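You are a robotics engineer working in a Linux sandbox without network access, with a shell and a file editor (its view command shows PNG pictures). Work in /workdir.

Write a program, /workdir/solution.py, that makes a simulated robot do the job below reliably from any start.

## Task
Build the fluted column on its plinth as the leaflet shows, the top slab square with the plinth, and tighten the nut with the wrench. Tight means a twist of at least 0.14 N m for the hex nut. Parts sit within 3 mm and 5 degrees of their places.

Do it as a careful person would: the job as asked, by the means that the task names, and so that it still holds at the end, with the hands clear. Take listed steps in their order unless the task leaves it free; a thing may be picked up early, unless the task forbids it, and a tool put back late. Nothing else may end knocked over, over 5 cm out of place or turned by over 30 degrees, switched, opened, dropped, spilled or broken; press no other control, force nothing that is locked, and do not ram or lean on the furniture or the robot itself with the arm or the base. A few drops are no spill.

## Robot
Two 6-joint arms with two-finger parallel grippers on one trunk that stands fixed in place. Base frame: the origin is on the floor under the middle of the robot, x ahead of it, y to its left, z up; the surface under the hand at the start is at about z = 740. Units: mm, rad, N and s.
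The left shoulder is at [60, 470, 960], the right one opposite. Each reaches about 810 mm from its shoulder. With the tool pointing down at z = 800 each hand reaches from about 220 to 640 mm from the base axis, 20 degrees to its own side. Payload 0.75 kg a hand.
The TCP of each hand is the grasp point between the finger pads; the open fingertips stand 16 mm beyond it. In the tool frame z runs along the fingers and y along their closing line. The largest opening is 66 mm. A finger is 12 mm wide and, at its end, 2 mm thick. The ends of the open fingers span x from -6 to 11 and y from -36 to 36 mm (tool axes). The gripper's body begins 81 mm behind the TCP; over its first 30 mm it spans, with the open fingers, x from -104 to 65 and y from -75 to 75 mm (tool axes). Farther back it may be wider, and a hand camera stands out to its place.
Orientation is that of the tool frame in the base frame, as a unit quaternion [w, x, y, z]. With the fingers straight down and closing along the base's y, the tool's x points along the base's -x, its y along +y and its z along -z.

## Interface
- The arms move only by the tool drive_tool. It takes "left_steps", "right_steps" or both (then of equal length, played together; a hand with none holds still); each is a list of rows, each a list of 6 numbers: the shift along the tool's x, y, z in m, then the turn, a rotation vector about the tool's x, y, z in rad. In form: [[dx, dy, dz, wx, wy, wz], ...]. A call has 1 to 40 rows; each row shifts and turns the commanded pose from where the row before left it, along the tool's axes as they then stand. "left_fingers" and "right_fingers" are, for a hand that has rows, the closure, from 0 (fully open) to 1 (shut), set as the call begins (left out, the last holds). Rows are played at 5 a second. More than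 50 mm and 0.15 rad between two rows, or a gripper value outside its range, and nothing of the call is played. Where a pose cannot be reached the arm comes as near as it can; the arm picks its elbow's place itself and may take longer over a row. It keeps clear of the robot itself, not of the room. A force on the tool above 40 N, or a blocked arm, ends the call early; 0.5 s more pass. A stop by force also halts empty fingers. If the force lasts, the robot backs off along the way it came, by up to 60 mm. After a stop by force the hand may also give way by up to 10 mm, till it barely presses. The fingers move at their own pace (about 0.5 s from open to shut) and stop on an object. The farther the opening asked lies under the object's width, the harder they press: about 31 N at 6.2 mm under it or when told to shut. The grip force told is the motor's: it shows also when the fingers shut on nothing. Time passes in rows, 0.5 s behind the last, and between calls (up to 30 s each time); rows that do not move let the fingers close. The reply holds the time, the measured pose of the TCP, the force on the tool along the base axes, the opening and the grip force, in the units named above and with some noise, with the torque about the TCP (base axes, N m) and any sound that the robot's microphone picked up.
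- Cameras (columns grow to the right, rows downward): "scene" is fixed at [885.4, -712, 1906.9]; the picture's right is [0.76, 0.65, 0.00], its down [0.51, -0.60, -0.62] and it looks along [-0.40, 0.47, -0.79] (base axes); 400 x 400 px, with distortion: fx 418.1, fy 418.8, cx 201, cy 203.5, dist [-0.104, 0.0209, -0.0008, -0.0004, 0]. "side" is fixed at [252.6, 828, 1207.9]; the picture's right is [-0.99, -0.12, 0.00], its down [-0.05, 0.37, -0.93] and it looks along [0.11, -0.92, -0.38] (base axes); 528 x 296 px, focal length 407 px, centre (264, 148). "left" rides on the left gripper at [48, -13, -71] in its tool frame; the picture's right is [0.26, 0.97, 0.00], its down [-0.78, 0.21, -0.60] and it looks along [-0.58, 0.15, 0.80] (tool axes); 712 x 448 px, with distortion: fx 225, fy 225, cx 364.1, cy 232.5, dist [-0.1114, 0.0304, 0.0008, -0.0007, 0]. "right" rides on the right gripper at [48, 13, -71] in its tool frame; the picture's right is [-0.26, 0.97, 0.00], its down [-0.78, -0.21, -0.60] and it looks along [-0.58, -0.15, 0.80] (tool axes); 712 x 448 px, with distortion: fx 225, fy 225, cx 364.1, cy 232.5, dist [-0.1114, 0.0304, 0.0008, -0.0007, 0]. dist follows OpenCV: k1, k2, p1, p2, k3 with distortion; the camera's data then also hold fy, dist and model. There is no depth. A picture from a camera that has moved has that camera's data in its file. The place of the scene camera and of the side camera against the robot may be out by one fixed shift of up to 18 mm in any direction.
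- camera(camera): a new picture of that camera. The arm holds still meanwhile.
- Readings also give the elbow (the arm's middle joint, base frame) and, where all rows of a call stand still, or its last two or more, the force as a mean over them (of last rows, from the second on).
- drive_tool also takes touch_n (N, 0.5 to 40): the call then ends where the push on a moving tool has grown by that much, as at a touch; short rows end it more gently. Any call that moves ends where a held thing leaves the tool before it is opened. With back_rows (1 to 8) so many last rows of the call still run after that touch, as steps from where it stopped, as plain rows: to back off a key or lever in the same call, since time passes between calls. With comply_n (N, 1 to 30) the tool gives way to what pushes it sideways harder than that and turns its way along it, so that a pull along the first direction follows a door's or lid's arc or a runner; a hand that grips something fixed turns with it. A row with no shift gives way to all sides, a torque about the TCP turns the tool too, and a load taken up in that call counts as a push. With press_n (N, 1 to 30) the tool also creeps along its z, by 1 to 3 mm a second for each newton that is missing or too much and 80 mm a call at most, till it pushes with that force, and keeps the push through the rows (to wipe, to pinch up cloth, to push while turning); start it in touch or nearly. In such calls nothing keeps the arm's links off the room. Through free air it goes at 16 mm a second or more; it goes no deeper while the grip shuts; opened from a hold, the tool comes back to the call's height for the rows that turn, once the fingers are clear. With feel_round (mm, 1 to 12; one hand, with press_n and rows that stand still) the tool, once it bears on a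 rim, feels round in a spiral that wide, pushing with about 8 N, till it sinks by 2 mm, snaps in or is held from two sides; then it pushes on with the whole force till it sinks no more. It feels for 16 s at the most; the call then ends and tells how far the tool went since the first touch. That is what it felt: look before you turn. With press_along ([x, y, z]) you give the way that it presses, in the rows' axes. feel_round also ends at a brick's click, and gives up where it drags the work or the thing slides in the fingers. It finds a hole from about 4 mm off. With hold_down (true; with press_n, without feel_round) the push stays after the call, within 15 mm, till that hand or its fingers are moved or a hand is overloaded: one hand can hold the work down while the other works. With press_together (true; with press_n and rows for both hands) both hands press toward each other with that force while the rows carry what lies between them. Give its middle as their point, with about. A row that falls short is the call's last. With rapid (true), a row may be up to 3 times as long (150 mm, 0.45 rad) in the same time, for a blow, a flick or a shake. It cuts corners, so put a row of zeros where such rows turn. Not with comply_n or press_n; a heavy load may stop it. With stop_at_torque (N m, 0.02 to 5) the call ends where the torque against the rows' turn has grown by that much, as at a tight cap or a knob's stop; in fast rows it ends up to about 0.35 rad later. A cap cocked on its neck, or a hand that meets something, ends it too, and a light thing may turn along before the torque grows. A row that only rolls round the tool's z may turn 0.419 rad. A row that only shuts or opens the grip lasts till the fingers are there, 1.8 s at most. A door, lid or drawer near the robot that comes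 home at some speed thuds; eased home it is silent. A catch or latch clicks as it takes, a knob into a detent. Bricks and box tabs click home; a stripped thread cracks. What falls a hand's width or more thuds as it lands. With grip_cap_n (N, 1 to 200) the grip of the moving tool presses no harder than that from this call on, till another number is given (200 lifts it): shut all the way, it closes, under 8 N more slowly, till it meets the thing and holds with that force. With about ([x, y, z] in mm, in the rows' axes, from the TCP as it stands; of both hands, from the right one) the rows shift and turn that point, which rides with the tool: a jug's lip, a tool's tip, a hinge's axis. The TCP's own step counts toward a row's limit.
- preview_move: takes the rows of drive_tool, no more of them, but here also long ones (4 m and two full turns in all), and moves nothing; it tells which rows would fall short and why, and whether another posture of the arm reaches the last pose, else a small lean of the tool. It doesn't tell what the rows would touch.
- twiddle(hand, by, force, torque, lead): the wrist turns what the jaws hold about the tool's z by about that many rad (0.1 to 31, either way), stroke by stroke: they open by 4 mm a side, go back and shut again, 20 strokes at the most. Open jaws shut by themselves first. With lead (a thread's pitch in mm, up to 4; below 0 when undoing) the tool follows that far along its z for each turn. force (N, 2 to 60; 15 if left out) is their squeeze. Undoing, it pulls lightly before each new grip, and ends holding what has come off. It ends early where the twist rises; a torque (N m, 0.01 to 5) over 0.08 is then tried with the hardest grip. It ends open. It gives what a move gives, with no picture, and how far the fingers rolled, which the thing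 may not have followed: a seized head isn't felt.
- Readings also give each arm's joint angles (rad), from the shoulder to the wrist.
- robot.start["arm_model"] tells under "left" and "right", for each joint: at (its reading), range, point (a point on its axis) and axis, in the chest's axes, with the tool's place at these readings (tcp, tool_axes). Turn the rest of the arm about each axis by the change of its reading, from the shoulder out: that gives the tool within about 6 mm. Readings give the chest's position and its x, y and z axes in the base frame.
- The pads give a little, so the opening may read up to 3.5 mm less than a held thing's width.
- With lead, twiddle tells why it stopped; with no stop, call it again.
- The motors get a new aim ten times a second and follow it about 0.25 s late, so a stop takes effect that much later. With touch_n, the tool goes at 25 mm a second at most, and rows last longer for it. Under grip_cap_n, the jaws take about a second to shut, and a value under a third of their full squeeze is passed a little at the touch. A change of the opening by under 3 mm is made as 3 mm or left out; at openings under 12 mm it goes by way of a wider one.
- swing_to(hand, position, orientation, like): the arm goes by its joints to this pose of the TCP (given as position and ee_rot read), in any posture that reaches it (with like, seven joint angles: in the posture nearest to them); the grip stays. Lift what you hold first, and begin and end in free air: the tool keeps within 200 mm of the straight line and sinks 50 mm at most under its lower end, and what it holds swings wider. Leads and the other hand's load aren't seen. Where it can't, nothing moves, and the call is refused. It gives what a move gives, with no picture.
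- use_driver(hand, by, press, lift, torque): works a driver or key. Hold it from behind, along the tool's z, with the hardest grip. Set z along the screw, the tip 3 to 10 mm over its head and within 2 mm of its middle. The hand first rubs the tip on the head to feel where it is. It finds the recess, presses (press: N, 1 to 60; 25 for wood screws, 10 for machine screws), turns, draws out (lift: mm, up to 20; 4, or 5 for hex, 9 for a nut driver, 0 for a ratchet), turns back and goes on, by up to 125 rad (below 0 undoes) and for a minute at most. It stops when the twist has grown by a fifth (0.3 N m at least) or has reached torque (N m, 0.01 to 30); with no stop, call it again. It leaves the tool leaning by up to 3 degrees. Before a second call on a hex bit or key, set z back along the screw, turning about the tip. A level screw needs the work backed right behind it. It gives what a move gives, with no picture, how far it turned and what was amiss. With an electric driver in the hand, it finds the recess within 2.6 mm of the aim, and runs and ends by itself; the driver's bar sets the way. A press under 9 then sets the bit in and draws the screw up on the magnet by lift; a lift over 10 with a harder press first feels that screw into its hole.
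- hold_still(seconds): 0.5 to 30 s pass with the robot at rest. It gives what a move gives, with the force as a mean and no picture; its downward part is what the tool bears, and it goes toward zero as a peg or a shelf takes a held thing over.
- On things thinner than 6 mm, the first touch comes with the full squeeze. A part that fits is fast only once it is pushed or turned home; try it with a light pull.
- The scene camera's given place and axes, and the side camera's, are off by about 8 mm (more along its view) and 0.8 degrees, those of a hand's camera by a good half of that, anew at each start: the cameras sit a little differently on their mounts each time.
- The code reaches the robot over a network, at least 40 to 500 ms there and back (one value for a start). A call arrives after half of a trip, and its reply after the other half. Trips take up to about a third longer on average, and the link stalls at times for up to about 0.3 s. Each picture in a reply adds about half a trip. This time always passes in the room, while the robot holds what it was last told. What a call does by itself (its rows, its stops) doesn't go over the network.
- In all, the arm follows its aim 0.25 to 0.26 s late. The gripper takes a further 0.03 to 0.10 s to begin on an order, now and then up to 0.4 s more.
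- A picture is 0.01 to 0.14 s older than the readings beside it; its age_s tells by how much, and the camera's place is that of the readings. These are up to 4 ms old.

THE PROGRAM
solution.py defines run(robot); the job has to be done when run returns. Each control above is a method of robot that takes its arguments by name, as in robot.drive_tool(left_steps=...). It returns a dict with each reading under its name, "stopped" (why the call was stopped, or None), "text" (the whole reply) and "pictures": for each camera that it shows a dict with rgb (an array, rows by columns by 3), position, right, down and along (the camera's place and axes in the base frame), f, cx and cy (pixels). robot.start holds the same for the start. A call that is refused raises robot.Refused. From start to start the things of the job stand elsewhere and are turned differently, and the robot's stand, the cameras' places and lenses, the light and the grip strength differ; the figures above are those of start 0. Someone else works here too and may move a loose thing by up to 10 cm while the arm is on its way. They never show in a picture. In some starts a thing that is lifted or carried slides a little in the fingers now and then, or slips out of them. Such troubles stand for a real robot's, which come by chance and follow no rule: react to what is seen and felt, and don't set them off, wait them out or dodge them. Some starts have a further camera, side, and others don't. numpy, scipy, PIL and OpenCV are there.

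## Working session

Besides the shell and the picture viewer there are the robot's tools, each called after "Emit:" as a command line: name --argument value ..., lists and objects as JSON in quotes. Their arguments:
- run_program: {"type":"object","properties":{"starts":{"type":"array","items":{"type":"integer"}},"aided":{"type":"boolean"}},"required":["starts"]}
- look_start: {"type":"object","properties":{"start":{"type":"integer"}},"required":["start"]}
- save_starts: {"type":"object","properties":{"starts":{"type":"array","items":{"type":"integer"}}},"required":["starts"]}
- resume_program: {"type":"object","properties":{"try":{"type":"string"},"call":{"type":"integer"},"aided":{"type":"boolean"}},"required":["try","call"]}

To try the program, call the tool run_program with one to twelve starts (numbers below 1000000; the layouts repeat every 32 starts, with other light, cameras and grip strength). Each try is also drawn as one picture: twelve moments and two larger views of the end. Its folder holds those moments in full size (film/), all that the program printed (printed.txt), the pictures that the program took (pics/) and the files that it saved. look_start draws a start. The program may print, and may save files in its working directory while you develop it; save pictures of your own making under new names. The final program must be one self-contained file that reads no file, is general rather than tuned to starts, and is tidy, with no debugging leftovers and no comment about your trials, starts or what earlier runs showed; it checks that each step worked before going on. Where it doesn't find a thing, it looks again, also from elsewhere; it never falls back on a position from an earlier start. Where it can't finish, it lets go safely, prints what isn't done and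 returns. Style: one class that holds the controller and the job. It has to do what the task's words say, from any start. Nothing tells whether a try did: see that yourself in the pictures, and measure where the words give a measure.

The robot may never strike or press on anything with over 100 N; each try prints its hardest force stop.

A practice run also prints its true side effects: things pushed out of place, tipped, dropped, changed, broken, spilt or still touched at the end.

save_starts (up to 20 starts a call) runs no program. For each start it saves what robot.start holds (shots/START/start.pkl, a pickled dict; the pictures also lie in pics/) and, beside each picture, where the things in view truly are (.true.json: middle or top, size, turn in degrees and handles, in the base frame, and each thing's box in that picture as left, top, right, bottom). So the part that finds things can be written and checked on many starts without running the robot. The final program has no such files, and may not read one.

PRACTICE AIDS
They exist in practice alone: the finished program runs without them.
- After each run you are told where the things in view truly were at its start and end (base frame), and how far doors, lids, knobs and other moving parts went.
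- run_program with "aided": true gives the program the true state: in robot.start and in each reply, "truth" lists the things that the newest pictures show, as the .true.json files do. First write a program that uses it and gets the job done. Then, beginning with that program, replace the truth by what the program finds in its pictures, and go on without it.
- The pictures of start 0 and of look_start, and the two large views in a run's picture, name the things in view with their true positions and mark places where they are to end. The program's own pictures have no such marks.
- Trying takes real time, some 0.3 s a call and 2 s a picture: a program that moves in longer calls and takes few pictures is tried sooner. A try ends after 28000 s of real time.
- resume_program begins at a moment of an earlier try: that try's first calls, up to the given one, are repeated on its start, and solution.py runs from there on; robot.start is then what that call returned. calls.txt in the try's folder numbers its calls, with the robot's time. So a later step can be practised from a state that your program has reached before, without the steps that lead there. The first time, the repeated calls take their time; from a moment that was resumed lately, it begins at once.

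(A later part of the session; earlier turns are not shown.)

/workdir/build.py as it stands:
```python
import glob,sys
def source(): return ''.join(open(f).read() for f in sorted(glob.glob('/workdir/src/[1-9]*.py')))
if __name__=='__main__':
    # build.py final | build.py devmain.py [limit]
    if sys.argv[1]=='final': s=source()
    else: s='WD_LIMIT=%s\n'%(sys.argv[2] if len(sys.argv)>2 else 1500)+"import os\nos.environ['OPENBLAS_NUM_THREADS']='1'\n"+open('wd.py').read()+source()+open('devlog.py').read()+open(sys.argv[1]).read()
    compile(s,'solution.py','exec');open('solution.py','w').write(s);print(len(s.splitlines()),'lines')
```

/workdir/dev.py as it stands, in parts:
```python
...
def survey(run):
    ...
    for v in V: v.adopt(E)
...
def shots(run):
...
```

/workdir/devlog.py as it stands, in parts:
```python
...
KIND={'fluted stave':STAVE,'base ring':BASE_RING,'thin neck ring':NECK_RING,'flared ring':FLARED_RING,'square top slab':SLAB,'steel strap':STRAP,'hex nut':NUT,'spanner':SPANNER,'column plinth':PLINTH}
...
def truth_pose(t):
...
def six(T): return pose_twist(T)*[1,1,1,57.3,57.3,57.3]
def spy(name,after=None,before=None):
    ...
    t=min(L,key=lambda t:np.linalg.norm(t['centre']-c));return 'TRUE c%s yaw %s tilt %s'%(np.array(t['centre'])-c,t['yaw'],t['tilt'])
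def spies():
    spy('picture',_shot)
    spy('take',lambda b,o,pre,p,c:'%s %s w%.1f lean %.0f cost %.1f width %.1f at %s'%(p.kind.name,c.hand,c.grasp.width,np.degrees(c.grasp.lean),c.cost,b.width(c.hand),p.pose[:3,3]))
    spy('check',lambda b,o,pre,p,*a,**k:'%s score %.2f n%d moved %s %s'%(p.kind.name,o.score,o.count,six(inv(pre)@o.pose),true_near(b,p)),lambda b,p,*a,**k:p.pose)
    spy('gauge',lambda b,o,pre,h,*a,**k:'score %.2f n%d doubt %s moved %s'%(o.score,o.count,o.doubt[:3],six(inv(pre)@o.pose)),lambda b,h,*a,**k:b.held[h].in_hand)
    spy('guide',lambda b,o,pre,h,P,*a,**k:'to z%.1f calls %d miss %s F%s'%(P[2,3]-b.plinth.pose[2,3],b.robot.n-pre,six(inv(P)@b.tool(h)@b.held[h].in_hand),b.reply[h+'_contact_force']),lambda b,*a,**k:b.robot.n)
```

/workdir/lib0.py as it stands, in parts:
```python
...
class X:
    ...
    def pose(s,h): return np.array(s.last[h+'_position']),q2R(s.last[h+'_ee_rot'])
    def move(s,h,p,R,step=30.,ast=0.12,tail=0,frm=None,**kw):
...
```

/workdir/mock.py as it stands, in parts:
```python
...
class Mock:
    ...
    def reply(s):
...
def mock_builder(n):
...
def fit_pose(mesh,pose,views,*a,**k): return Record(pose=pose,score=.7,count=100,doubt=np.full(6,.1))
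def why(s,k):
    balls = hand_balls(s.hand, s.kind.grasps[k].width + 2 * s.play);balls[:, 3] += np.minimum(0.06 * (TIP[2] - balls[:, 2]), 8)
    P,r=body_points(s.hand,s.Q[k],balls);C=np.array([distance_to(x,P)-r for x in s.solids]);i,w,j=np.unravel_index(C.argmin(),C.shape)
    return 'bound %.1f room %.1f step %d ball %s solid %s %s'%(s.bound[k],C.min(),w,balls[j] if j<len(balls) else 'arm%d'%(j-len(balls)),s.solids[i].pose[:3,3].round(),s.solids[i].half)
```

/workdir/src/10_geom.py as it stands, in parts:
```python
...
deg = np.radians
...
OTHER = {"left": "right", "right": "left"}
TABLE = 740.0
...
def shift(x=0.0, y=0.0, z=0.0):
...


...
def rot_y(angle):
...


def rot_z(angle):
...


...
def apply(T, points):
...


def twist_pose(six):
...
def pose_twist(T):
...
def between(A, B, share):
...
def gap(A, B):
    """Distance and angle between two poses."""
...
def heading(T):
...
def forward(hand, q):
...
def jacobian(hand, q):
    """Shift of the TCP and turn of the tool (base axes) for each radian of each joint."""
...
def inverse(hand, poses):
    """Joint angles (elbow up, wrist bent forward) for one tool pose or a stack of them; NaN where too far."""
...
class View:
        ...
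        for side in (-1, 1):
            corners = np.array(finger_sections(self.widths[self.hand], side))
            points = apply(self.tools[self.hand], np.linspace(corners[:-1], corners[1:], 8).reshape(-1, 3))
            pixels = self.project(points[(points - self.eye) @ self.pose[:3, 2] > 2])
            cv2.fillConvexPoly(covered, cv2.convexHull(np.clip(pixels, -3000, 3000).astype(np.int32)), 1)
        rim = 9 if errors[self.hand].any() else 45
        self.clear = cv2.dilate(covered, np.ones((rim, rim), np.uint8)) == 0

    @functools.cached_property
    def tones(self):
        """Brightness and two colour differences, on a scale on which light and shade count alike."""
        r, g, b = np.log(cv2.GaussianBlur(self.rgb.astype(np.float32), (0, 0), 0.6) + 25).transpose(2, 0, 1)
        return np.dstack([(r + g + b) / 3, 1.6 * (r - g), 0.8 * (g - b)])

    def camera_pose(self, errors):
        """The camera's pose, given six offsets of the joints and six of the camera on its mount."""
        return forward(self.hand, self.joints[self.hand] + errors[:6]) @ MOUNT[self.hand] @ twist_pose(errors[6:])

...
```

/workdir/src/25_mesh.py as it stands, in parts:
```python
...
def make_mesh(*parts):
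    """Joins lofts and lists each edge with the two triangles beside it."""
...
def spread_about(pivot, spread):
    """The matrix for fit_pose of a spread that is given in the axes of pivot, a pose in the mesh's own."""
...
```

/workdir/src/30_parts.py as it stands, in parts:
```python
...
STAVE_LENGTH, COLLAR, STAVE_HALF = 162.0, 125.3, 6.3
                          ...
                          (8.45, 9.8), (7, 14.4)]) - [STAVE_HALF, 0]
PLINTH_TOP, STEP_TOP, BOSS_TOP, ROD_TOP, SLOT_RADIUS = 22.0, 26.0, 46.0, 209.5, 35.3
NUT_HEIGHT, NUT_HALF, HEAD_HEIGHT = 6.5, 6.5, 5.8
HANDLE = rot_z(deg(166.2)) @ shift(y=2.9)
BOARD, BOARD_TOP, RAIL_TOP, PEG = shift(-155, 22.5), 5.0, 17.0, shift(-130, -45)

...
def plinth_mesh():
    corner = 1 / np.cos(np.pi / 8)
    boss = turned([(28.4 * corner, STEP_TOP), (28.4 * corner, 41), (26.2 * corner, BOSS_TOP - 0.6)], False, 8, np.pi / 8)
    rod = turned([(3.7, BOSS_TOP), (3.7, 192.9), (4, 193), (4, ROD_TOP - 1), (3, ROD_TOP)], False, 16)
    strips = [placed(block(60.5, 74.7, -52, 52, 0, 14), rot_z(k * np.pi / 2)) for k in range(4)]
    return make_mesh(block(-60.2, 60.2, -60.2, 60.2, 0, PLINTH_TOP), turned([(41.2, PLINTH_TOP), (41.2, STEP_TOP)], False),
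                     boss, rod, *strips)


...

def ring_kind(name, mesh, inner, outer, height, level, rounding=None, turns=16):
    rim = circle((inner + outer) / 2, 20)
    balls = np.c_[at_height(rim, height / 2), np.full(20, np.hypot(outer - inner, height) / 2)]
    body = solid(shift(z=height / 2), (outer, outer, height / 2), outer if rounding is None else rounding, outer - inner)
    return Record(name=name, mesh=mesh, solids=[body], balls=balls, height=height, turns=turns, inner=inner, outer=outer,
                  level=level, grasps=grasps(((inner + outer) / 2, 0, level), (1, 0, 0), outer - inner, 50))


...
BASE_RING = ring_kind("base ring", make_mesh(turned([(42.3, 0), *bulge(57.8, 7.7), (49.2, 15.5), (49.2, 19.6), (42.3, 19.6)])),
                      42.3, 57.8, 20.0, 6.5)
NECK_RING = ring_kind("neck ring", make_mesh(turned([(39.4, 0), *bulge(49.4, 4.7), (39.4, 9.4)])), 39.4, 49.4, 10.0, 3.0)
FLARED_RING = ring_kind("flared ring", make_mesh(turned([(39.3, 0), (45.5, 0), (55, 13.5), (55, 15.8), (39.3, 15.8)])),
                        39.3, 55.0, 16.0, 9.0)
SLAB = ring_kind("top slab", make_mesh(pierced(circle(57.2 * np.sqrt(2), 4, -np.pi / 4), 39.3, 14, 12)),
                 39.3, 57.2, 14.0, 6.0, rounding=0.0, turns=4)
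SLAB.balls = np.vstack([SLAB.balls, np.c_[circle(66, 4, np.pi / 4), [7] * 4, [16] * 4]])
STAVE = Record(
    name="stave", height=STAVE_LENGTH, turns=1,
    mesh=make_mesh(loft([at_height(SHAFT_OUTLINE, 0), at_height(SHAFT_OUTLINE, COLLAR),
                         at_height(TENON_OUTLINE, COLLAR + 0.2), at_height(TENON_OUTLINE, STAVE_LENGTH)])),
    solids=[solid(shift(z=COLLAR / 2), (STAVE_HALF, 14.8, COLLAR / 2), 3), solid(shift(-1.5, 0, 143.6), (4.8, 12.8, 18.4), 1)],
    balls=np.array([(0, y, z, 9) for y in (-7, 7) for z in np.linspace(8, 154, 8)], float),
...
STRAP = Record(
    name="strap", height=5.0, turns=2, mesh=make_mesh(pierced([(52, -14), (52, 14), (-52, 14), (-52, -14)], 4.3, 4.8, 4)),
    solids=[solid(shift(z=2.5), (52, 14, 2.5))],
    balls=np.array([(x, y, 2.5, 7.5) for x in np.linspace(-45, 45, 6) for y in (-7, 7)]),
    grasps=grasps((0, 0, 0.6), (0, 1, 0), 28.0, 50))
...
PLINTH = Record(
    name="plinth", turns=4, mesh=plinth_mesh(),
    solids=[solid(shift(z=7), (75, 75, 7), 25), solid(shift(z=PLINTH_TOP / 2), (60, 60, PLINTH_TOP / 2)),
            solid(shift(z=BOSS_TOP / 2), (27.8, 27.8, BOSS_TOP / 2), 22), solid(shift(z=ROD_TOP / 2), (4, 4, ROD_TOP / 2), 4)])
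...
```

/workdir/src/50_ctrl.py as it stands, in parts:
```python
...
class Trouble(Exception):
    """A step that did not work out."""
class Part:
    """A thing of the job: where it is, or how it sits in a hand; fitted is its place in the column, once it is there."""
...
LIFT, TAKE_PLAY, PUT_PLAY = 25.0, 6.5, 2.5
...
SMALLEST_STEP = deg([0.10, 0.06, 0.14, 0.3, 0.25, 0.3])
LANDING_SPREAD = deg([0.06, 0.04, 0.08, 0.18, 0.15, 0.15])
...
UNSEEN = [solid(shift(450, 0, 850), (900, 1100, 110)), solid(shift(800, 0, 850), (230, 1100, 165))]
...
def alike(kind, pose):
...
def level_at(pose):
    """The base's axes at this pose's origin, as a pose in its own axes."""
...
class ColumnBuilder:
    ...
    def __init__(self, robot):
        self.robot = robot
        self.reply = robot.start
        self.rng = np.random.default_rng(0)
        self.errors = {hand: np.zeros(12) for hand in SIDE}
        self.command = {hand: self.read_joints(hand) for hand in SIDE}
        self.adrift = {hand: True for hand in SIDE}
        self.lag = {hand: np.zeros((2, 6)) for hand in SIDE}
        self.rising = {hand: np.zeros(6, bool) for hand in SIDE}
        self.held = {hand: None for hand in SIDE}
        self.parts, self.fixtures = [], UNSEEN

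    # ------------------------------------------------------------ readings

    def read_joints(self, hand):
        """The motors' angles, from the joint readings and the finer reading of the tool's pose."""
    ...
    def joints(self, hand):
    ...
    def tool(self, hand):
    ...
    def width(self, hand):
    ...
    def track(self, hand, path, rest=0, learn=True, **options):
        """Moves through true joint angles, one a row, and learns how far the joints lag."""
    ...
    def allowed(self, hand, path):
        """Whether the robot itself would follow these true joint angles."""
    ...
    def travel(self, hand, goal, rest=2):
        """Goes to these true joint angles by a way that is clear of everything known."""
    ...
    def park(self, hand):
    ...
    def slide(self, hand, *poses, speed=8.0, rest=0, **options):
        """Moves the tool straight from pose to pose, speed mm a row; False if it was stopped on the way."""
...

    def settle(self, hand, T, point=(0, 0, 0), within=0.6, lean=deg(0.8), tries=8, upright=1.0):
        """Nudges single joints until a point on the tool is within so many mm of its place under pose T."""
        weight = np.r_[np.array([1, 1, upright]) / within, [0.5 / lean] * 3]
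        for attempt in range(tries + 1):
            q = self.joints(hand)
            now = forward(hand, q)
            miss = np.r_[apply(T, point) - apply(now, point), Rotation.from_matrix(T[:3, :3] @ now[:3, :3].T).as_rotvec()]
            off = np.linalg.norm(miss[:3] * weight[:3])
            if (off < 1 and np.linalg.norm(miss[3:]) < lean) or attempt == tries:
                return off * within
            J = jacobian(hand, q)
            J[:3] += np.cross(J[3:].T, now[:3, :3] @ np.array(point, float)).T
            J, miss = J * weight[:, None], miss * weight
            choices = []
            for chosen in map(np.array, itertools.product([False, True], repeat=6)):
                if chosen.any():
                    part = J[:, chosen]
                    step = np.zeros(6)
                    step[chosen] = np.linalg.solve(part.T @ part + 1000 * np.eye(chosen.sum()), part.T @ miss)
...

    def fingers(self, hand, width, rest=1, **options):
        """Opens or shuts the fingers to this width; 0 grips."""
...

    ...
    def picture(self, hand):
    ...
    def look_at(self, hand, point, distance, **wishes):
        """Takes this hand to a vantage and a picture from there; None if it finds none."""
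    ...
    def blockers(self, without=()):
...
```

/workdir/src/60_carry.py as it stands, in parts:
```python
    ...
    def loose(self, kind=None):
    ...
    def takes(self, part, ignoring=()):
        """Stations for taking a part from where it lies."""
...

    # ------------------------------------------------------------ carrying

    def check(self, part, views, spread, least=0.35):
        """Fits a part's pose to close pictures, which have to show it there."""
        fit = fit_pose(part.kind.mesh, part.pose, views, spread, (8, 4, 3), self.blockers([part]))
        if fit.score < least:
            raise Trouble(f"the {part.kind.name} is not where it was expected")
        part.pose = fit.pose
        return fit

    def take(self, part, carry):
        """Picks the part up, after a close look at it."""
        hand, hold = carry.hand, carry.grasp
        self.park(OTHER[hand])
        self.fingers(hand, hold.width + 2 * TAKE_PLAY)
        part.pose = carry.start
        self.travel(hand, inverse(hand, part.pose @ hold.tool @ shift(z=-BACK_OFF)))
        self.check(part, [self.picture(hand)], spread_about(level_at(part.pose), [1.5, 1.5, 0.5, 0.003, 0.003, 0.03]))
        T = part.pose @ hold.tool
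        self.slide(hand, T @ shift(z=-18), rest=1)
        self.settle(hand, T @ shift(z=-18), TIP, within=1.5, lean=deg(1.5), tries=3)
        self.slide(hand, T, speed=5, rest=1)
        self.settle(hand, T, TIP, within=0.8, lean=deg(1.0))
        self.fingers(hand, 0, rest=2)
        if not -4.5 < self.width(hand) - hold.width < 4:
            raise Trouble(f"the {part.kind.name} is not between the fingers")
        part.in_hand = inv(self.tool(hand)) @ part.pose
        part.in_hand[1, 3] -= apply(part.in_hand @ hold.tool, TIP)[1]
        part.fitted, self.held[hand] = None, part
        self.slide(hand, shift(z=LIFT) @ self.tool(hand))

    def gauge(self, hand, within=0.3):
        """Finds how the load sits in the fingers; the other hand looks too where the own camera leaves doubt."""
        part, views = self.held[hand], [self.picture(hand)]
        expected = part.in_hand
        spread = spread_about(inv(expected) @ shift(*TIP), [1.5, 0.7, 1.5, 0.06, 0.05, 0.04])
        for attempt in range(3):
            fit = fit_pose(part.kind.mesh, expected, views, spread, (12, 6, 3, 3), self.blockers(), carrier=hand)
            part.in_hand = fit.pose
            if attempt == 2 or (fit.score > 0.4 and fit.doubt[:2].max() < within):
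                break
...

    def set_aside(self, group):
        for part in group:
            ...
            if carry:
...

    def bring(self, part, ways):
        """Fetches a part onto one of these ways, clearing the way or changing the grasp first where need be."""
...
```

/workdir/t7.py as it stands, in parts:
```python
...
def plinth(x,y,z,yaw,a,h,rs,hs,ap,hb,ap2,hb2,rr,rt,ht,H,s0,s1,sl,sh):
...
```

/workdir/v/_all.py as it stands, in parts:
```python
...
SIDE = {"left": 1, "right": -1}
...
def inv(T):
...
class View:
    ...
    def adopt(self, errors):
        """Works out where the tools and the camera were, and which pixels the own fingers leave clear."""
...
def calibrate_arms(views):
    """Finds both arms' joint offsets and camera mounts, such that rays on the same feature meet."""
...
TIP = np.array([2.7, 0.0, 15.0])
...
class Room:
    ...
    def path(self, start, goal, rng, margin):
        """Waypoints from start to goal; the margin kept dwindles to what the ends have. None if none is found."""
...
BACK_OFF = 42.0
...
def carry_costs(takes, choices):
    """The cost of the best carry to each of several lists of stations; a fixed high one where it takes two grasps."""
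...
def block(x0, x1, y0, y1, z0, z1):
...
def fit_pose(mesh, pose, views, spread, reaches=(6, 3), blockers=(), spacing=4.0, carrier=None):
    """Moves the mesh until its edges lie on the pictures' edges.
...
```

View /workdir/v/a.png

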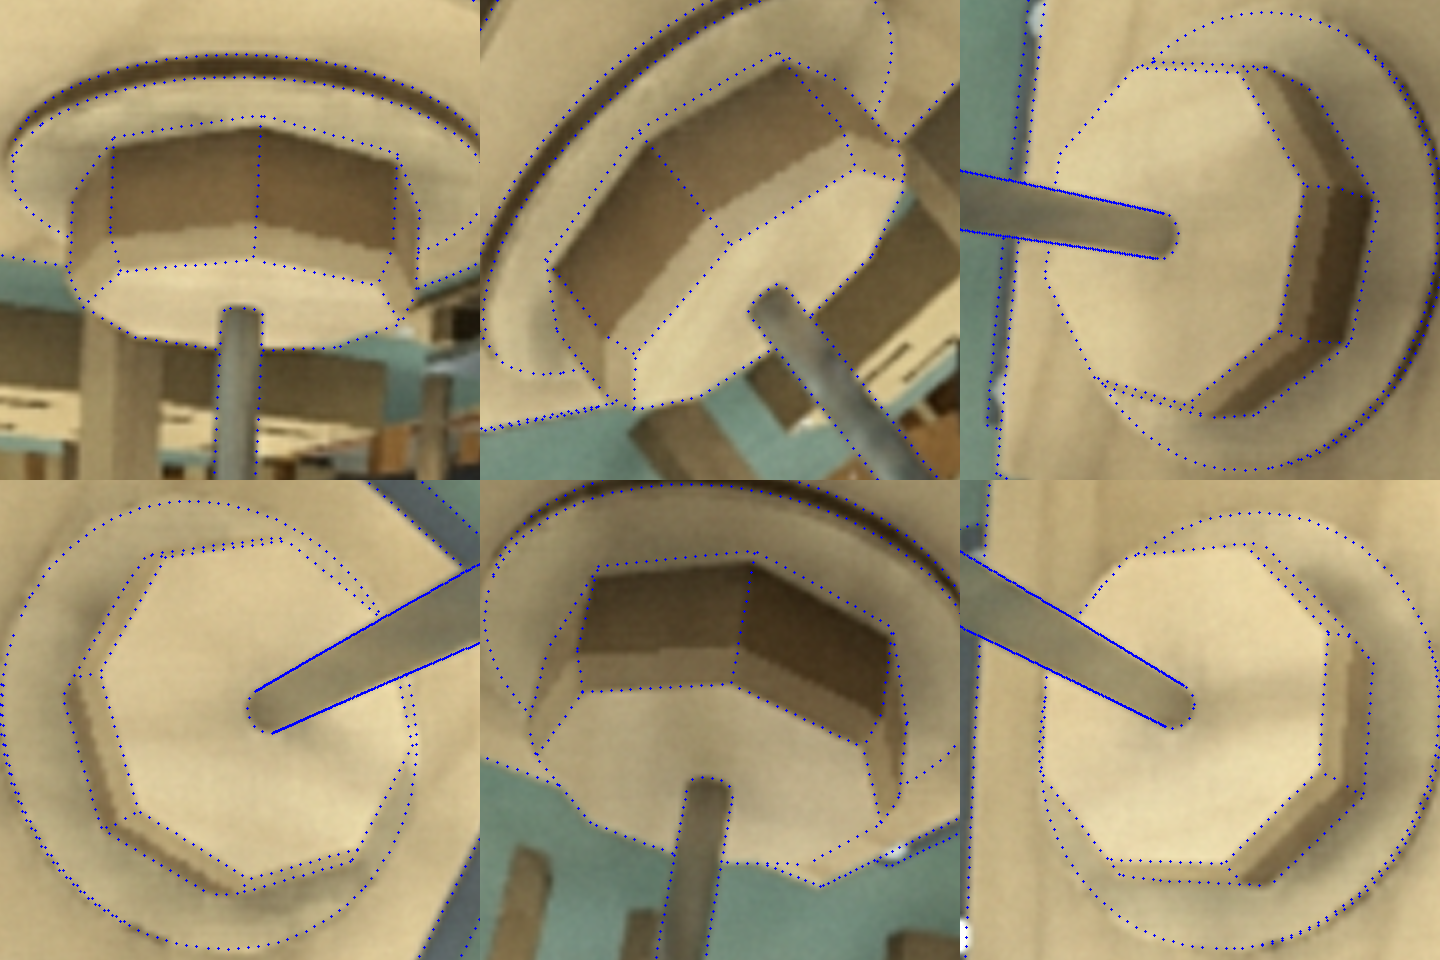

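```bash
cd /workdir && python3 - <<'E'
s=open('src/30_parts.py').read()
s=s.replace("PLINTH_TOP, STEP_TOP, BOSS_TOP, ROD_TOP, SLOT_RADIUS = 22.0, 26.0, 46.0, 209.5, 35.3","PLINTH_TOP, STEP_TOP, BOSS_TOP, ROD_TOP, SLOT_RADIUS = 23.6, 27.6, 47.0, 210.0, 35.3")
s=s.replace("(28.4 * corner, 41), (26.2 * corner, BOSS_TOP - 0.6)]","(28.4 * corner, 42), (26.2 * corner, BOSS_TOP - 0.3)]").replace("-52, 52, 0, 14)","-52, 52, 1, 15.2)").replace("block(-60.2, 60.2, -60.2, 60.2, 0, PLINTH_TOP)","block(-60.2, 60.2, -60.2, 60.2, 1, PLINTH_TOP)")
open('src/30_parts.py','w').write(s)
E
cat > t23.py <<'E'
from dev import *
exec(open('devlog.py').read())
for run,n in (('010_start0',0),('010_start45',45),('010_start52',52)):
    V,truth,E=survey(n);t=[t for t in truth if t['name']=='column plinth'][0];T=truth_pose(t)
    P=fit_pose(PLINTH.mesh,T,V,[4,4,1.5,.001,.001,.1],(6,3,2)).pose;print(run,P[:3,3])
    for v in shots(run):
        bl=[(k.mesh,Q) for k,Q,hh,_ in v.items if k is not PLINTH]
        f=fit_pose(PLINTH.mesh,P,[v],[1.5,1.5,.5,.001,.001,.005],(5,3,2),bl)
        if f.count>120: print(v.n,v.hand,'d %.0f'%np.linalg.norm(v.eye-P[:3,3]),six(inv(P)@f.pose)[[0,1,2,5]],'score %.2f n%d'%(f.score,f.count),f.doubt[:3])
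E
python3 t23.py
```

```text
010_start0 [414.17  -7.18 739.6 ]
24 right d 143 [-0.09  1.02  0.54 -0.08] score 0.59 n465 [0.12 0.07 0.1 ]
27 left d 237 [ 0.72  0.05 -0.36  0.14] score 0.61 n510 [0.12 0.11 0.18]
30 left d 258 [-0.03 -1.09 -0.34  0.1 ] score 0.66 n420 [0.17 0.32 0.28]
010_start45 [466.21  39.05 736.75]
10 right d 370 [-0.41  1.19  0.63 -0.13] score 0.73 n292 [0.46 0.83 0.23]
26 right d 160 [0.19 0.33 1.11 0.13] score 0.68 n528 [0.08 0.04 0.14]
39 right d 177 [0.53 0.4  0.78 0.07] score 0.72 n569 [0.09 0.05 0.16]
45 left d 254 [ 0.61  2.11 -0.24  0.03] score 0.72 n162 [0.32 0.14 0.39]
59 left d 289 [ 0.42 -0.94 -0.26  0.07] score 0.70 n399 [0.19 0.1  0.24]
62 right d 266 [-0.35 -0.2  -0.05 -0.03] score 0.71 n257 [0.13 0.35 0.36]
65 right d 276 [ 0.31  0.08  0.01 -0.  ] score 0.76 n291 [0.22 0.27 0.37]
78 left d 297 [ 0.88 -0.59  0.06  0.01] score 0.71 n359 [0.19 0.12 0.32]
84 left d 478 [-0.82 -0.17 -0.13  0.1 ] score 0.79 n167 [0.4  0.59 0.46]
100 left d 318 [-1.49  0.93 -0.59  0.06] score 0.67 n248 [0.21 0.16 0.41]
103 right d 231 [-0.64 -0.23 -0.39 -0.06] score 0.72 n411 [0.12 0.14 0.25]
106 right d 265 [ 0.71 -0.26  0.45  0.16] score 0.81 n262 [0.28 0.16 0.31]
119 left d 325 [-1.39  1.21 -0.47  0.06] score 0.64 n267 [0.18 0.17 0.43]
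143 left d 290 [ 0.82 -0.42 -0.58  0.08] score 0.70 n385 [0.12 0.15 0.25]
146 right d 226 [ 0.16 -0.67  0.82  0.19] score 0.67 n497 [0.07 0.08 0.11]
159 left d 301 [ 1.04 -0.36 -0.4   0.08] score 0.67 n323 [0.15 0.17 0.31]
176 left d 318 [-0.8   1.59 -0.97 -0.04] score 0.68 n257 [0.18 0.17 0.37]
179 right d 230 [-0.7   0.1  -0.05 -0.04] score 0.72 n266 [0.21 0.11 0.31]
182 right d 296 [ 1.19 -0.35  0.29  0.09] score 0.80 n238 [0.33 0.2  0.34]
195 left d 323 [-0.93  1.67 -0.5   0.06] score 0.65 n270 [0.18 0.16 0.4 ]
010_start52 [ 467.19 -110.88  737.71]
10 right d 222 [ 0.9  -0.04  0.95 -0.1 ] score 0.54 n437 [0.35 0.17 0.2 ]
24 right d 160 [0.28 0.2  0.18 0.44] score 0.35 n498 [0.09 0.05 0.14]
34 right d 177 [-0.39  1.68  0.39  0.15] score 0.37 n497 [0.11 0.12 0.16]
38 right d 382 [-1.18  0.09 -0.65  0.02] score 0.45 n194 [0.59 0.19 0.43]
54 right d 290 [ 0.    2.16  0.62 -0.14] score 0.71 n322 [0.26 0.15 0.3 ]
57 left d 288 [ 0.27 -1.69 -0.95  0.06] score 0.66 n400 [0.15 0.18 0.28]
61 left d 270 [ 0.13 -2.52 -1.19 -0.18] score 0.66 n453 [0.12 0.2  0.24]
74 right d 303 [-0.07  2.23  0.24 -0.05] score 0.70 n338 [0.25 0.12 0.35]
80 right d 339 [-0.51  2.69 -0.49 -0.02] score 0.75 n258 [0.35 0.27 0.42]
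92 right d 286 [0.07 2.41 0.28 0.1 ] score 0.70 n271 [0.29 0.21 0.31]
95 left d 308 [-0.42 -1.25 -0.39  0.13] score 0.74 n238 [0.24 0.32 0.33]
99 left d 310 [ 0.33 -1.48 -0.42  0.02] score 0.66 n259 [0.24 0.4  0.37]
105 right d 289 [ 0.02  2.39  0.22 -0.09] score 0.70 n258 [0.35 0.15 0.35]
122 right d 279 [-0.15  0.98  0.54  0.02] score 0.61 n137 [0.25 0.39 0.31]
125 left d 283 [ 1.06 -1.98 -0.58  0.21] score 0.67 n195 [0.18 0.3  0.32]
128 left d 302 [ 0.7  -1.32 -0.65  0.06] score 0.61 n339 [0.17 0.18 0.34]
141 right d 290 [-0.41  1.13  0.2   0.11] score 0.66 n171 [0.16 0.45 0.38]
147 right d 316 [-0.26  0.39 -0.13  0.04] score 0.66 n175 [0.17 0.25 0.42]
163 right d 313 [-0.41  1.89  0.49  0.06] score 0.65 n297 [0.14 0.18 0.33]
166 left d 283 [ 0.86 -1.66 -1.31 -0.08] score 0.60 n320 [0.2  0.21 0.27]
169 left d 263 [ 1.54 -2.18 -0.88 -0.31] score 0.61 n427 [0.16 0.11 0.25]
176 right d 327 [-0.83  1.7   0.48  0.04] score 0.62 n308 [0.14 0.17 0.38]
```

```bash
cd /workdir && cat > t24.py <<'E'
from dev import *
exec(open('devlog.py').read())
def report(S,P,E,tag):
    R=[]
    for v in S:
        v.adopt(E);bl=[(k.mesh,Q) for k,Q,hh,_ in v.items if k is not PLINTH]
        f=fit_pose(PLINTH.mesh,P,[v],[1.5,1.5,.5,.001,.001,.005],(5,3,2),bl)
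        if f.count>200 and f.score>.5: R.append((v.hand,six(inv(P)@f.pose)[:3]))
    print(tag,P[:3,3],*['%s mean %s sd %s'%(h,np.mean([r for a,r in R if a==h],0),np.std([r for a,r in R if a==h],0)) for h in SIDE])
    for h in SIDE: print('    ',E[h]*np.r_[[57.3]*6,1,1,1,[57.3]*3])
for run,n in (('010_start45',45),('010_start52',52)):
    V,truth,E=survey(n);t=[t for t in truth if t['name']=='column plinth'][0];T=truth_pose(t);S=shots(run)
    P=fit_pose(PLINTH.mesh,T,V,[4,4,1.5,.001,.001,.1],(6,3,2)).pose;report(S,P,E,'survey')
    E2,c=calibrate_arms(V+S)
    for v in V: v.adopt(E2)
    P=fit_pose(PLINTH.mesh,T,V,[4,4,1.5,.001,.001,.1],(6,3,2)).pose;report(S,P,E2,'all %d'%c)
E
python3 t24.py
```

```text
survey [466.21  39.05 736.75] left mean [-0.18  0.38 -0.46] sd [1.01 1.   0.28] right mean [0.1  0.04 0.36] sd [0.59 0.49 0.45]
     [ 0.75  0.57 -0.34 -1.85 -0.44  4.71  1.91 -3.4  -5.26 -0.08  0.15 -0.05]
     [-0.31  0.1   0.34  0.46 -0.57 -1.99  0.36 -2.66 -8.46 -0.29 -0.   -0.06]
all 4511 [465.39  39.64 737.69] left mean [-0.26  0.59 -0.07] sd [0.22 0.25 0.13] right mean [0.31 0.08 0.12] sd [0.19 0.22 0.25]
     [ 0.71  0.44 -0.18 -1.82 -0.43  4.7   1.82 -3.04 -7.43 -0.08  0.14 -0.05]
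     [-0.24  0.09  0.28  0.48 -0.54 -2.    0.47 -3.04 -8.99 -0.33 -0.01 -0.07]
survey [ 467.19 -110.88  737.71] left mean [ 0.49 -1.73 -0.83] sd [0.58 0.43 0.33] right mean [-0.11  1.93  0.35] sd [0.48 0.8  0.39]
     [ 0.48  0.5  -0.55 -0.64 -0.98 -0.32  2.03  0.12 -2.03  0.29  0.07  0.04]
     [-2.39 -0.04 -0.    5.78  0.23 -2.97 -0.37  3.73 -7.56 -0.19  0.05 -0.04]
all 5559 [ 467.16 -111.97  738.5 ] left mean [-0.17 -0.02 -0.59] sd [0.4  0.3  0.22] right mean [0.8  1.43 0.28] sd [0.32 0.61 0.37]
     [ 0.51  0.23 -0.35 -0.65 -0.96 -0.27  1.52  0.19 -3.46  0.28  0.09  0.05]
     [-2.58 -0.17  0.09  5.77  0.17 -3.04 -1.13  3.61 -8.05 -0.2   0.12  0.02]
```

```bash
cd /workdir && python3 - <<'E'
s=open('src/50_ctrl.py').read()
a=s.index('    def settle(');b=s.index('    def fingers(')
s=s[:a]+'''    def settle(self, hand, T, focus, allowed, tries=10):
        """Nudges single joints until a frame on the tool is where tool pose T has it; returns what is still amiss.

        allowed: how far (mm, degrees) it may be off along and about its own axes."""
        weight = 1 / np.r_[allowed[:3], deg(allowed[3:])]
        for attempt in range(tries + 1):
            q = self.joints(hand)
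            now = forward(hand, q) @ focus
            miss = pose_twist(inv(now) @ T @ focus)
            if np.linalg.norm(miss * weight) < 1.3 + 0.09 * attempt or attempt == tries:
                return miss
            J = jacobian(hand, q)
            J[:3] += np.cross(J[3:].T, now[:3, 3] - forward(hand, q)[:3, 3]).T
            J, miss = np.vstack([now[:3, :3].T @ J[:3], now[:3, :3].T @ J[3:]]) * weight[:, None], miss * weight
            choices = []
            for chosen in map(np.array, itertools.product([False, True], repeat=6)):
                if chosen.any():
                    part = J[:, chosen]
                    step = np.zeros(6)
                    step[chosen] = np.linalg.solve(part.T @ part + 1000 * np.eye(chosen.sum()), part.T @ miss)
                    step = np.where(chosen, np.sign(step) * np.maximum(np.abs(step), SMALLEST_STEP), 0)
                    choices.append((((miss - J @ step) ** 2).sum() + ((J * LANDING_SPREAD * chosen) ** 2).sum(), step))
            if not self.track(hand, [q + min(choices, key=lambda choice: choice[0])[1]], rest=1):
                raise Trouble(f"the {hand} arm was stopped: {self.reply['stopped']}")

'''+s[b:]
s=s.replace("        self.parts, self.fixtures = [], UNSEEN\n","        self.parts, self.fixtures = [], UNSEEN\n        self.local = np.eye(4)\n")
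open('src/50_ctrl.py','w').write(s)

s=open('src/25_mesh.py').read()
s+='''

def joined(things, pose):
    """One mesh, in the axes of this pose, of several (mesh, pose)."""
    return make_mesh(*[(apply(inv(pose) @ place, mesh.points), mesh.triangles) for mesh, place in things])


def best_fit(mesh, poses, views, spread, blockers=(), carrier=None):
    """The best of the fits that start from these poses."""
    rough = [fit_pose(mesh, pose, views, spread, (12, 6, 3), blockers, 7.0, carrier) for pose in poses]
    return fit_pose(mesh, max(rough, key=lambda fit: fit.score).pose, views, spread, (4, 3), blockers, 4.0, carrier)
'''
open('src/25_mesh.py','w').write(s)

s=open('src/60_carry.py').read()
a=s.index('    # ------------------------------------------------------------ carrying');b=s.index('    def set_aside(')
s=s[:a]+'''    # ------------------------------------------------------------ carrying

    def sight(self, view):
        """How far the column so far seems moved in this picture, by what is left of the arm's errors."""
        column = [(part.kind.mesh, part.pose) for part in self.parts if part.fitted is not None]
        others = [(part.kind.mesh, view.tools[hand] @ part.in_hand) for hand, part in self.held.items() if part]
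        others += [(part.kind.mesh, part.pose) for part in self.loose() if part.in_hand is None]
        pivot = self.on_plinth(np.clip(view.eye[2] - TABLE - 100, 0, ROD_TOP))
        fit = fit_pose(joined(column, pivot), pivot, [view], [1.5, 1.5, 1.0, 0.002, 0.002, 0.003], (7, 4, 2.5), others)
        return fit.pose @ inv(pivot) if fit.score > 0.3 and fit.count > 40 else np.eye(4)

    def check(self, part, views, spread, least=0.35):
        """Fits a part's pose to close pictures, which have to show it there."""
        fit = fit_pose(part.kind.mesh, part.pose, views, spread, (8, 4, 3), self.blockers([part]))
        if fit.score < least:
            raise Trouble(f"the {part.kind.name} is not where it was expected")
        part.pose = fit.pose
        return fit

    def take(self, part, carry):
        """Picks the part up, after a close look at it."""
        hand, hold = carry.hand, carry.grasp
        self.park(OTHER[hand])
        self.fingers(hand, hold.width + 2 * TAKE_PLAY)
        part.pose = carry.start
        self.travel(hand, inverse(hand, part.pose @ hold.tool @ shift(z=-BACK_OFF)))
        self.check(part, [self.picture(hand)], spread_about(level_at(part.pose), [1.5, 1.5, 0.5, 0.003, 0.003, 0.03]))
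        T = part.pose @ hold.tool
        self.slide(hand, T @ shift(z=-18), rest=1)
        self.settle(hand, T @ shift(z=-18), shift(*TIP), [2.5, 1.5, 3, 2, 2, 2], tries=3)
        self.slide(hand, T, speed=5, rest=1)
        self.settle(hand, T, shift(*TIP), [0.9, 0.6, 0.7, 1, 1.5, 1.2])
        self.fingers(hand, 0, rest=2)
        if not -4.5 < self.width(hand) - hold.width < 4:
            raise Trouble(f"the {part.kind.name} is not between the fingers")
        part.in_hand = inv(self.tool(hand)) @ part.pose
        part.in_hand[1, 3] -= apply(part.in_hand @ hold.tool, TIP)[1]
        part.fitted, self.held[hand] = None, part
        self.slide(hand, shift(z=LIFT) @ self.tool(hand))

    def gauge(self, hand, within=0.8):
        """Finds how the load sits in the fingers; the other hand looks too if it has slid and the own camera leaves doubt."""
        part, views = self.held[hand], [self.picture(hand)]
        mesh, expected, others = part.kind.mesh, part.in_hand, self.blockers()
        pivot = inv(expected) @ shift(*TIP)
        loosely = spread_about(pivot, [1.5, 0.7, 2.0, 0.06, 0.06, 0.06])
        slid = [expected @ pivot @ twist_pose(step * sign) @ inv(pivot) for step in np.diag([0, 0, 5, 0.15, 0.15, 0.15])[2:] for sign in (-1, 1)]
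        firm = fit_pose(mesh, expected, views, spread_about(pivot, [0.6, 0.5, 0.6, 0.025, 0.004, 0.025]), (8, 4, 3), others, carrier=hand)
        fit = best_fit(mesh, [expected] + slid, views, loosely, others, hand)
        fit = firm if firm.score > max(0.45, fit.score - 0.03) else fit
        part.in_hand = fit.pose
        self.local = self.sight(views[0])
        for attempt in range(2):
            if fit is firm or (fit.score > 0.45 and fit.doubt[:2].max() < within):
                break
            view = self.look_at(OTHER[hand], apply(self.tool(hand) @ fit.pose, mesh.middle * 0.5), 130 + mesh.radius / 2,
                                unlike=[view.eye for view in views])
            if view:
                view.move(self.local @ inv(self.sight(view)))
                views.append(view)
                fit = best_fit(mesh, [fit.pose, expected] + slid, views, loosely, others, hand)
                part.in_hand = fit.pose
        if fit.score < 0.3:
            raise Trouble(f"the {part.kind.name} is not to be seen in the hand")
        if part.kind.turns == ROUND:
            part.in_hand = part.in_hand @ rot_z(heading(inv(part.in_hand) @ expected))
        return fit

    def guide(self, hand, pose, allowed, speed=5.0, tries=10):
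        """Brings the load straight to this pose; returns what is still amiss, in its own axes."""
        part = self.held[hand]
        T = self.local @ pose @ inv(part.in_hand)
        if not self.slide(hand, T, speed=speed, rest=1):
            raise Trouble(f"the {part.kind.name} met something: {self.reply['stopped']}")
        return self.settle(hand, T, part.in_hand, allowed, tries)

    def fetch(self, part, carry):
        """Takes the part to the second pose of its way and finds how it sits in the hand."""
        hand = carry.hand
        self.take(part, carry)
        self.travel(hand, inverse(hand, carry.way[0] @ inv(part.in_hand)))
        if gap(*carry.way[:2])[0] > 1:
            self.slide(hand, carry.way[1] @ inv(part.in_hand), speed=14, rest=2)
        self.gauge(hand)

    def let_go(self, hand, resting):
        """Opens the fingers a little, backs them off the load, and returns how far from that pose it has come to rest."""
        part, released = self.held[hand], inv(self.local) @ self.tool(hand) @ self.held[hand].in_hand
        self.fingers(hand, self.width(hand) + 2 * PUT_PLAY + 2, rest=3)
        part.pose, part.in_hand, self.held[hand] = resting, None, None
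        self.slide(hand, self.tool(hand) @ shift(z=-BACK_OFF), speed=7, rest=2)
        view = self.picture(hand)
        view.move(inv(self.sight(view)))
        starts = [between(resting, released, share) for share in np.linspace(0, 1, int(gap(resting, released)[0] / 7) + 1)]
        fit = best_fit(part.kind.mesh, starts, [view], [1.2, 1.2, 1.5, 0.012, 0.012, 0.04], self.blockers([part]))
        if fit.score < 0.3:
            raise Trouble(f"the {part.kind.name} did not stay where it was put")
        part.pose = fit.pose
        return pose_twist(inv(resting) @ fit.pose)

    def set_down(self, part, carry):
        self.fetch(part, carry)
        self.local = np.eye(4)
        self.guide(carry.hand, shift(z=4) @ carry.way[-1], [3, 3, 0.8, 0.5, 0.5, 3])
        self.guide(carry.hand, carry.way[-1], [3, 3, 1.0, 0.8, 0.8, 3], speed=2, tries=2)
        self.let_go(carry.hand, carry.way[-1])

'''+s[b:]
open('src/60_carry.py','w').write(s)

s=open('src/10_geom.py').read()
s=s.replace('''    @functools.cached_property
    def tones''','''    def move(self, T):
        """Takes the camera and its hand to have stood elsewhere."""
        self.pose, self.tools[self.hand] = T @ self.pose, T @ self.tools[self.hand]
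        self.eye = self.pose[:3, 3]

    @functools.cached_property
    def tones''')
open('src/10_geom.py','w').write(s)
s=open('src/30_parts.py').read()
s=s.replace("rounding=None, turns=16):","rounding=None, turns=ROUND):").replace("BOARD, BOARD_TOP,","ROUND = 16\nBOARD, BOARD_TOP,")
s=s.replace("NUT_HEIGHT, NUT_HALF, HEAD","TENON_TOP, COLLAR_TOP = STEP_TOP + STAVE_LENGTH, STEP_TOP + COLLAR\nNUT_HEIGHT, NUT_HALF, HEAD")
open('src/30_parts.py','w').write(s)
E
cat > src/70_job.py <<'E'

    # ------------------------------------------------------------ the steps of the job

    def on_plinth(self, z):
        return self.plinth.pose @ shift(z=z)

    def fit_base_ring(self):
        part = self.loose(BASE_RING)[0]
        carry = self.bring(part, [([seat @ shift(z=z) for z in (205, 32, 110, 7, 3)], 0)
                                  for seat in alike(BASE_RING, self.on_plinth(PLINTH_TOP))])
        seat = carry.way[-1] @ shift(z=-3)
        self.guide(carry.hand, seat @ shift(z=6.5), [0.5, 0.5, 0.8, 0.7, 0.7, 5])
        self.guide(carry.hand, seat @ shift(z=2), [1.0, 1.0, 1.0, 1.5, 1.5, 5], speed=3, tries=2)
        self.let_go(carry.hand, seat)
        part.fitted = seat

    def slot(self, k):
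        return self.plinth.pose @ rot_z(k * np.pi / 4) @ shift(SLOT_RADIUS, 0, STEP_TOP)

    def fit_stave(self):
        staves = self.loose(STAVE)
        slots = [slot for slot in map(self.slot, range(8)) if all(gap(part.pose, slot)[0] > 8 for part in self.parts)]
        ways = [[([slot @ shift(22, 0, 34)] * 2 + [slot @ shift(-0.8, 0, 21.5), slot @ shift(-0.6, 0, drop)], extra)
                 for drop, extra in ((3, 0), (10, 1))] for slot in slots]
        puts = [self.puts(staves[0], way, ignoring=staves) for way in ways]
        ideal = np.array([carry_costs(self.takes(part, ignoring=staves), puts) for part in staves])
        puts = [self.puts(Part(STAVE, None), way) for way in ways]
        present = np.array([carry_costs(self.takes(part), puts) for part in staves])
        i, j = min(zip(*linear_sum_assignment(ideal + 0.3 * present)), key=lambda pair: present[pair] - 0.5 * ideal[pair])
        carry = self.bring(staves[i], ways[j])
        self.guide(carry.hand, carry.way[2] @ shift(6), [2, 1.0, 1.5, 0.6, 0.8, 2], tries=3)
        self.guide(carry.hand, carry.way[2], [0.7, 0.7, 1.2, 0.4, 0.5, 1.2], speed=3)
        self.guide(carry.hand, carry.way[3], [1.5, 0.6, 1.5, 0.5, 0.6, 1.5], speed=3, tries=6)
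        self.let_go(carry.hand, slots[j])
        staves[i].fitted = slots[j]

    def fit_top_ring(self, kind, seat_height):
        """Slips a ring over the tenons like a lid, the side away from the fingers first, and lets it slide home."""
        part, depth = self.loose(kind)[0], min(kind.level - 0.7, 5)
        ways = [([top @ shift(z=32), top @ shift(z=9), top @ shift(-1.8, 0, 1.0) @ rot_y(-deg(5)),
                  top @ shift(0, 0, -1.8) @ rot_y(-deg(5)), top @ shift(1.2, 0, -depth - 2) @ rot_y(-deg(3))], 0)
                for top in alike(kind, self.on_plinth(TENON_TOP))]
        carry = self.bring(part, ways)
        seat = carry.way[1] @ shift(z=seat_height - TENON_TOP - 9)
        self.guide(carry.hand, shift(z=4) @ carry.way[2], [0.8, 0.6, 1.0, 0.7, 1, 2])
        self.guide(carry.hand, carry.way[2], [0.8, 0.4, 0.8, 0.7, 1, 2], speed=2)
        self.guide(carry.hand, carry.way[3], [0.8, 0.6, 0.8, 1, 1, 2], speed=2, tries=3)
        self.guide(carry.hand, carry.way[4], [0.8, 0.8, 0.8, 1, 1, 2], speed=2, tries=3)
        self.let_go(carry.hand, seat)
        part.fitted = seat

    def fit_strap(self):
        part = self.loose(STRAP)[0]
        ways = [([seat @ shift(z=z) for z in (30, 21, 8, 1)], 0) for seat in alike(STRAP, self.on_plinth(SLAB_TOP) @ rot_z(np.pi / 2))]
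        carry = self.bring(part, ways)
        seat = carry.way[-1] @ shift(z=-1)
        self.guide(carry.hand, seat @ shift(z=ROD_TOP - SLAB_TOP + 1.5), [0.4, 0.4, 0.7, 1, 1, 1])
        self.guide(carry.hand, seat @ shift(z=11), [1, 1, 1, 1, 1, 1], speed=2, tries=2)
        self.guide(carry.hand, seat @ shift(z=1), [1.2, 1.2, 1, 1, 1, 1], speed=3, tries=4)
        self.let_go(carry.hand, seat)
        part.fitted = seat
E
python3 - <<'E'
s=open('/workdir/src/30_parts.py').read()
s=s.replace("STAVE = Record(","SLAB_TOP = COLLAR_TOP + NECK_RING.height + FLARED_RING.height + SLAB.height\nSTAVE = Record(")
open('/workdir/src/30_parts.py','w').write(s)
s=open('/workdir/devlog.py').read()
a=s.index("def spies():")
s=s[:a]+'''TRACK=[]
def _pl_before(b,hand,commands,rest=0,**k): return b.read_joints(hand),b.command[hand].copy(),b.robot.t
def _pl_after(b,o,pre,hand,commands,rest=0,**k):
    TRACK.append(dict(n=b.robot.n,hand=hand,q0=pre[0],c0=pre[1],t0=pre[2],t=b.robot.t,commands=np.array(commands),rest=rest,q=b.read_joints(hand),ok=o,opt=k,aim=b.__dict__.get('_aim'),held=b.held[hand] and b.held[hand].kind.name,F=b.reply[hand+'_contact_force'],M=b.reply[hand+'_wrist_torque'],w=b.width(hand)));b._aim=None
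def _tr_before(b,hand,path,*a,**k): b._aim=path[-1]-b.errors[hand][:6]
def dump_track(): pickle.dump(TRACK,open('track.pkl','wb'))
def spies():
    spy('picture',_shot);spy('play',_pl_after,_pl_before);spy('track',None,_tr_before)
    spy('take',lambda b,o,pre,p,c:'%s %s w%.1f lean %.0f cost %.1f width %.1f at %s'%(p.kind.name,c.hand,c.grasp.width,np.degrees(c.grasp.lean),c.cost,b.width(c.hand),p.pose[:3,3].round()))
    spy('check',lambda b,o,pre,p,*a,**k:'%s score %.2f n%d moved %s'%(p.kind.name,o.score,o.count,six(inv(pre)@o.pose).round(1)),lambda b,p,*a,**k:p.pose)
    spy('gauge',lambda b,o,pre,h,*a,**k:'score %.2f n%d doubt %s moved %s local %s'%(o.score,o.count,o.doubt[:3].round(1),six(inv(pre)@o.pose).round(1),(apply(b.local,b.tool(h)[:3,3])-b.tool(h)[:3,3]).round(1)),lambda b,h,*a,**k:b.held[h].in_hand)
    spy('guide',lambda b,o,pre,h,P,*a,**k:'z%.1f calls %d off %s'%(P[2,3]-b.plinth.pose[2,3],b.robot.n-pre,(-o*[1,1,1,57.3,57.3,57.3]).round(1)),lambda b,*a,**k:b.robot.n)
    spy('let_go',lambda b,o,pre,h,P:'off %s %s'%((o*[1,1,1,57.3,57.3,57.3]).round(1),true_rel(b,pre)),lambda b,h,P:b.held[h])
def true_rel(b,part):
    c=apply(inv(b.G)@part.pose,part.kind.mesh.middle);L=[t for t in b.robot.truth or [] if KIND.get(t['name']) is part.kind]
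    if not L: return ''
    t=min(L,key=lambda t:np.linalg.norm(t['centre']-c));P=apply(inv(b.G),b.plinth.pose[:3,3]);d=np.array(t['centre'])-P.round()
    return 'TRUE %s r%.1f az%.0f yaw %s tilt %s'%(d,np.hypot(*d[:2]),np.degrees(np.arctan2(d[1],d[0])),t['yaw'],t['tilt'])
'''
open('/workdir/devlog.py','w').write(s)
s=open('/workdir/mock.py').read()
s=s.replace("def why(","def best_fit(mesh,poses,*a,**k): return fit_pose(mesh,poses[0],[])\ndef why(")
open('/workdir/mock.py','w').write(s)
E
cat > t17.py <<'E'
exec(open('mock.py').read())
for k in('fit_pose','best_fit'): setattr(sys.modules['dev'],k,globals()[k])
for n in map(int,sys.argv[1:]):
    b,m=mock_builder(n);t0=time.process_time()
    def attempt(f,*a):
        try: f(*a)
        except Trouble as e: b.log.append('[%s]'%e)
    attempt(b.fit_base_ring)
    if os.environ.get('STAVES'):
        for k in range(len(b.loose(STAVE))): attempt(b.fit_stave)
    for k,p in enumerate([p for p in b.parts if p.kind is STAVE]): p.pose=p.fitted=b.slot(k)
    b.log.append('|')
    for k,z in ((NECK_RING,COLLAR_TOP),(FLARED_RING,COLLAR_TOP+10),(SLAB,COLLAR_TOP+26)): attempt(b.fit_top_ring,k,z)
    attempt(b.fit_strap)
    print(n,b.plinth.pose[:2,3],' '.join(b.log),'calls',b.robot.n,'t %.0f cpu %.0f'%(m.t,time.process_time()-t0),flush=True)
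E
timeout 500 python3 t17.py 0 4 6 13 20 22
```

```text
0 [415. -10.] r-30(3.5) | r-20(4.9) r-20(2.4) r-20(4.1) l-20(2.2) calls 96 t 165 cpu 2
4 [565. -60.] r-30(3.5) | r-30(5.3) r-30(2.9) r-30(5.0) r-50(3.0) calls 93 t 158 cpu 1
6 [515. -10.] r-30(3.5) | r-30(5.1) r-30(2.9) r-30(4.4) r-50(2.6) calls 93 t 158 cpu 2
13 [465.  40.] r-30(3.5) | r-30(5.1) r-30(2.7) r-30(4.4) [there is no way to carry the strap] calls 75 t 130 cpu 2
20 [ 465. -110.] r-30(3.5) | r-20(4.7) r-10(2.3) r-10(4.0) [there is no way to carry the strap] calls 75 t 131 cpu 2
22 [515.  40.] r-40(4.8) | r-40(5.5) r-40(3.2) r-40(5.1) [there is no way to carry the strap] calls 75 t 129 cpu 1
```

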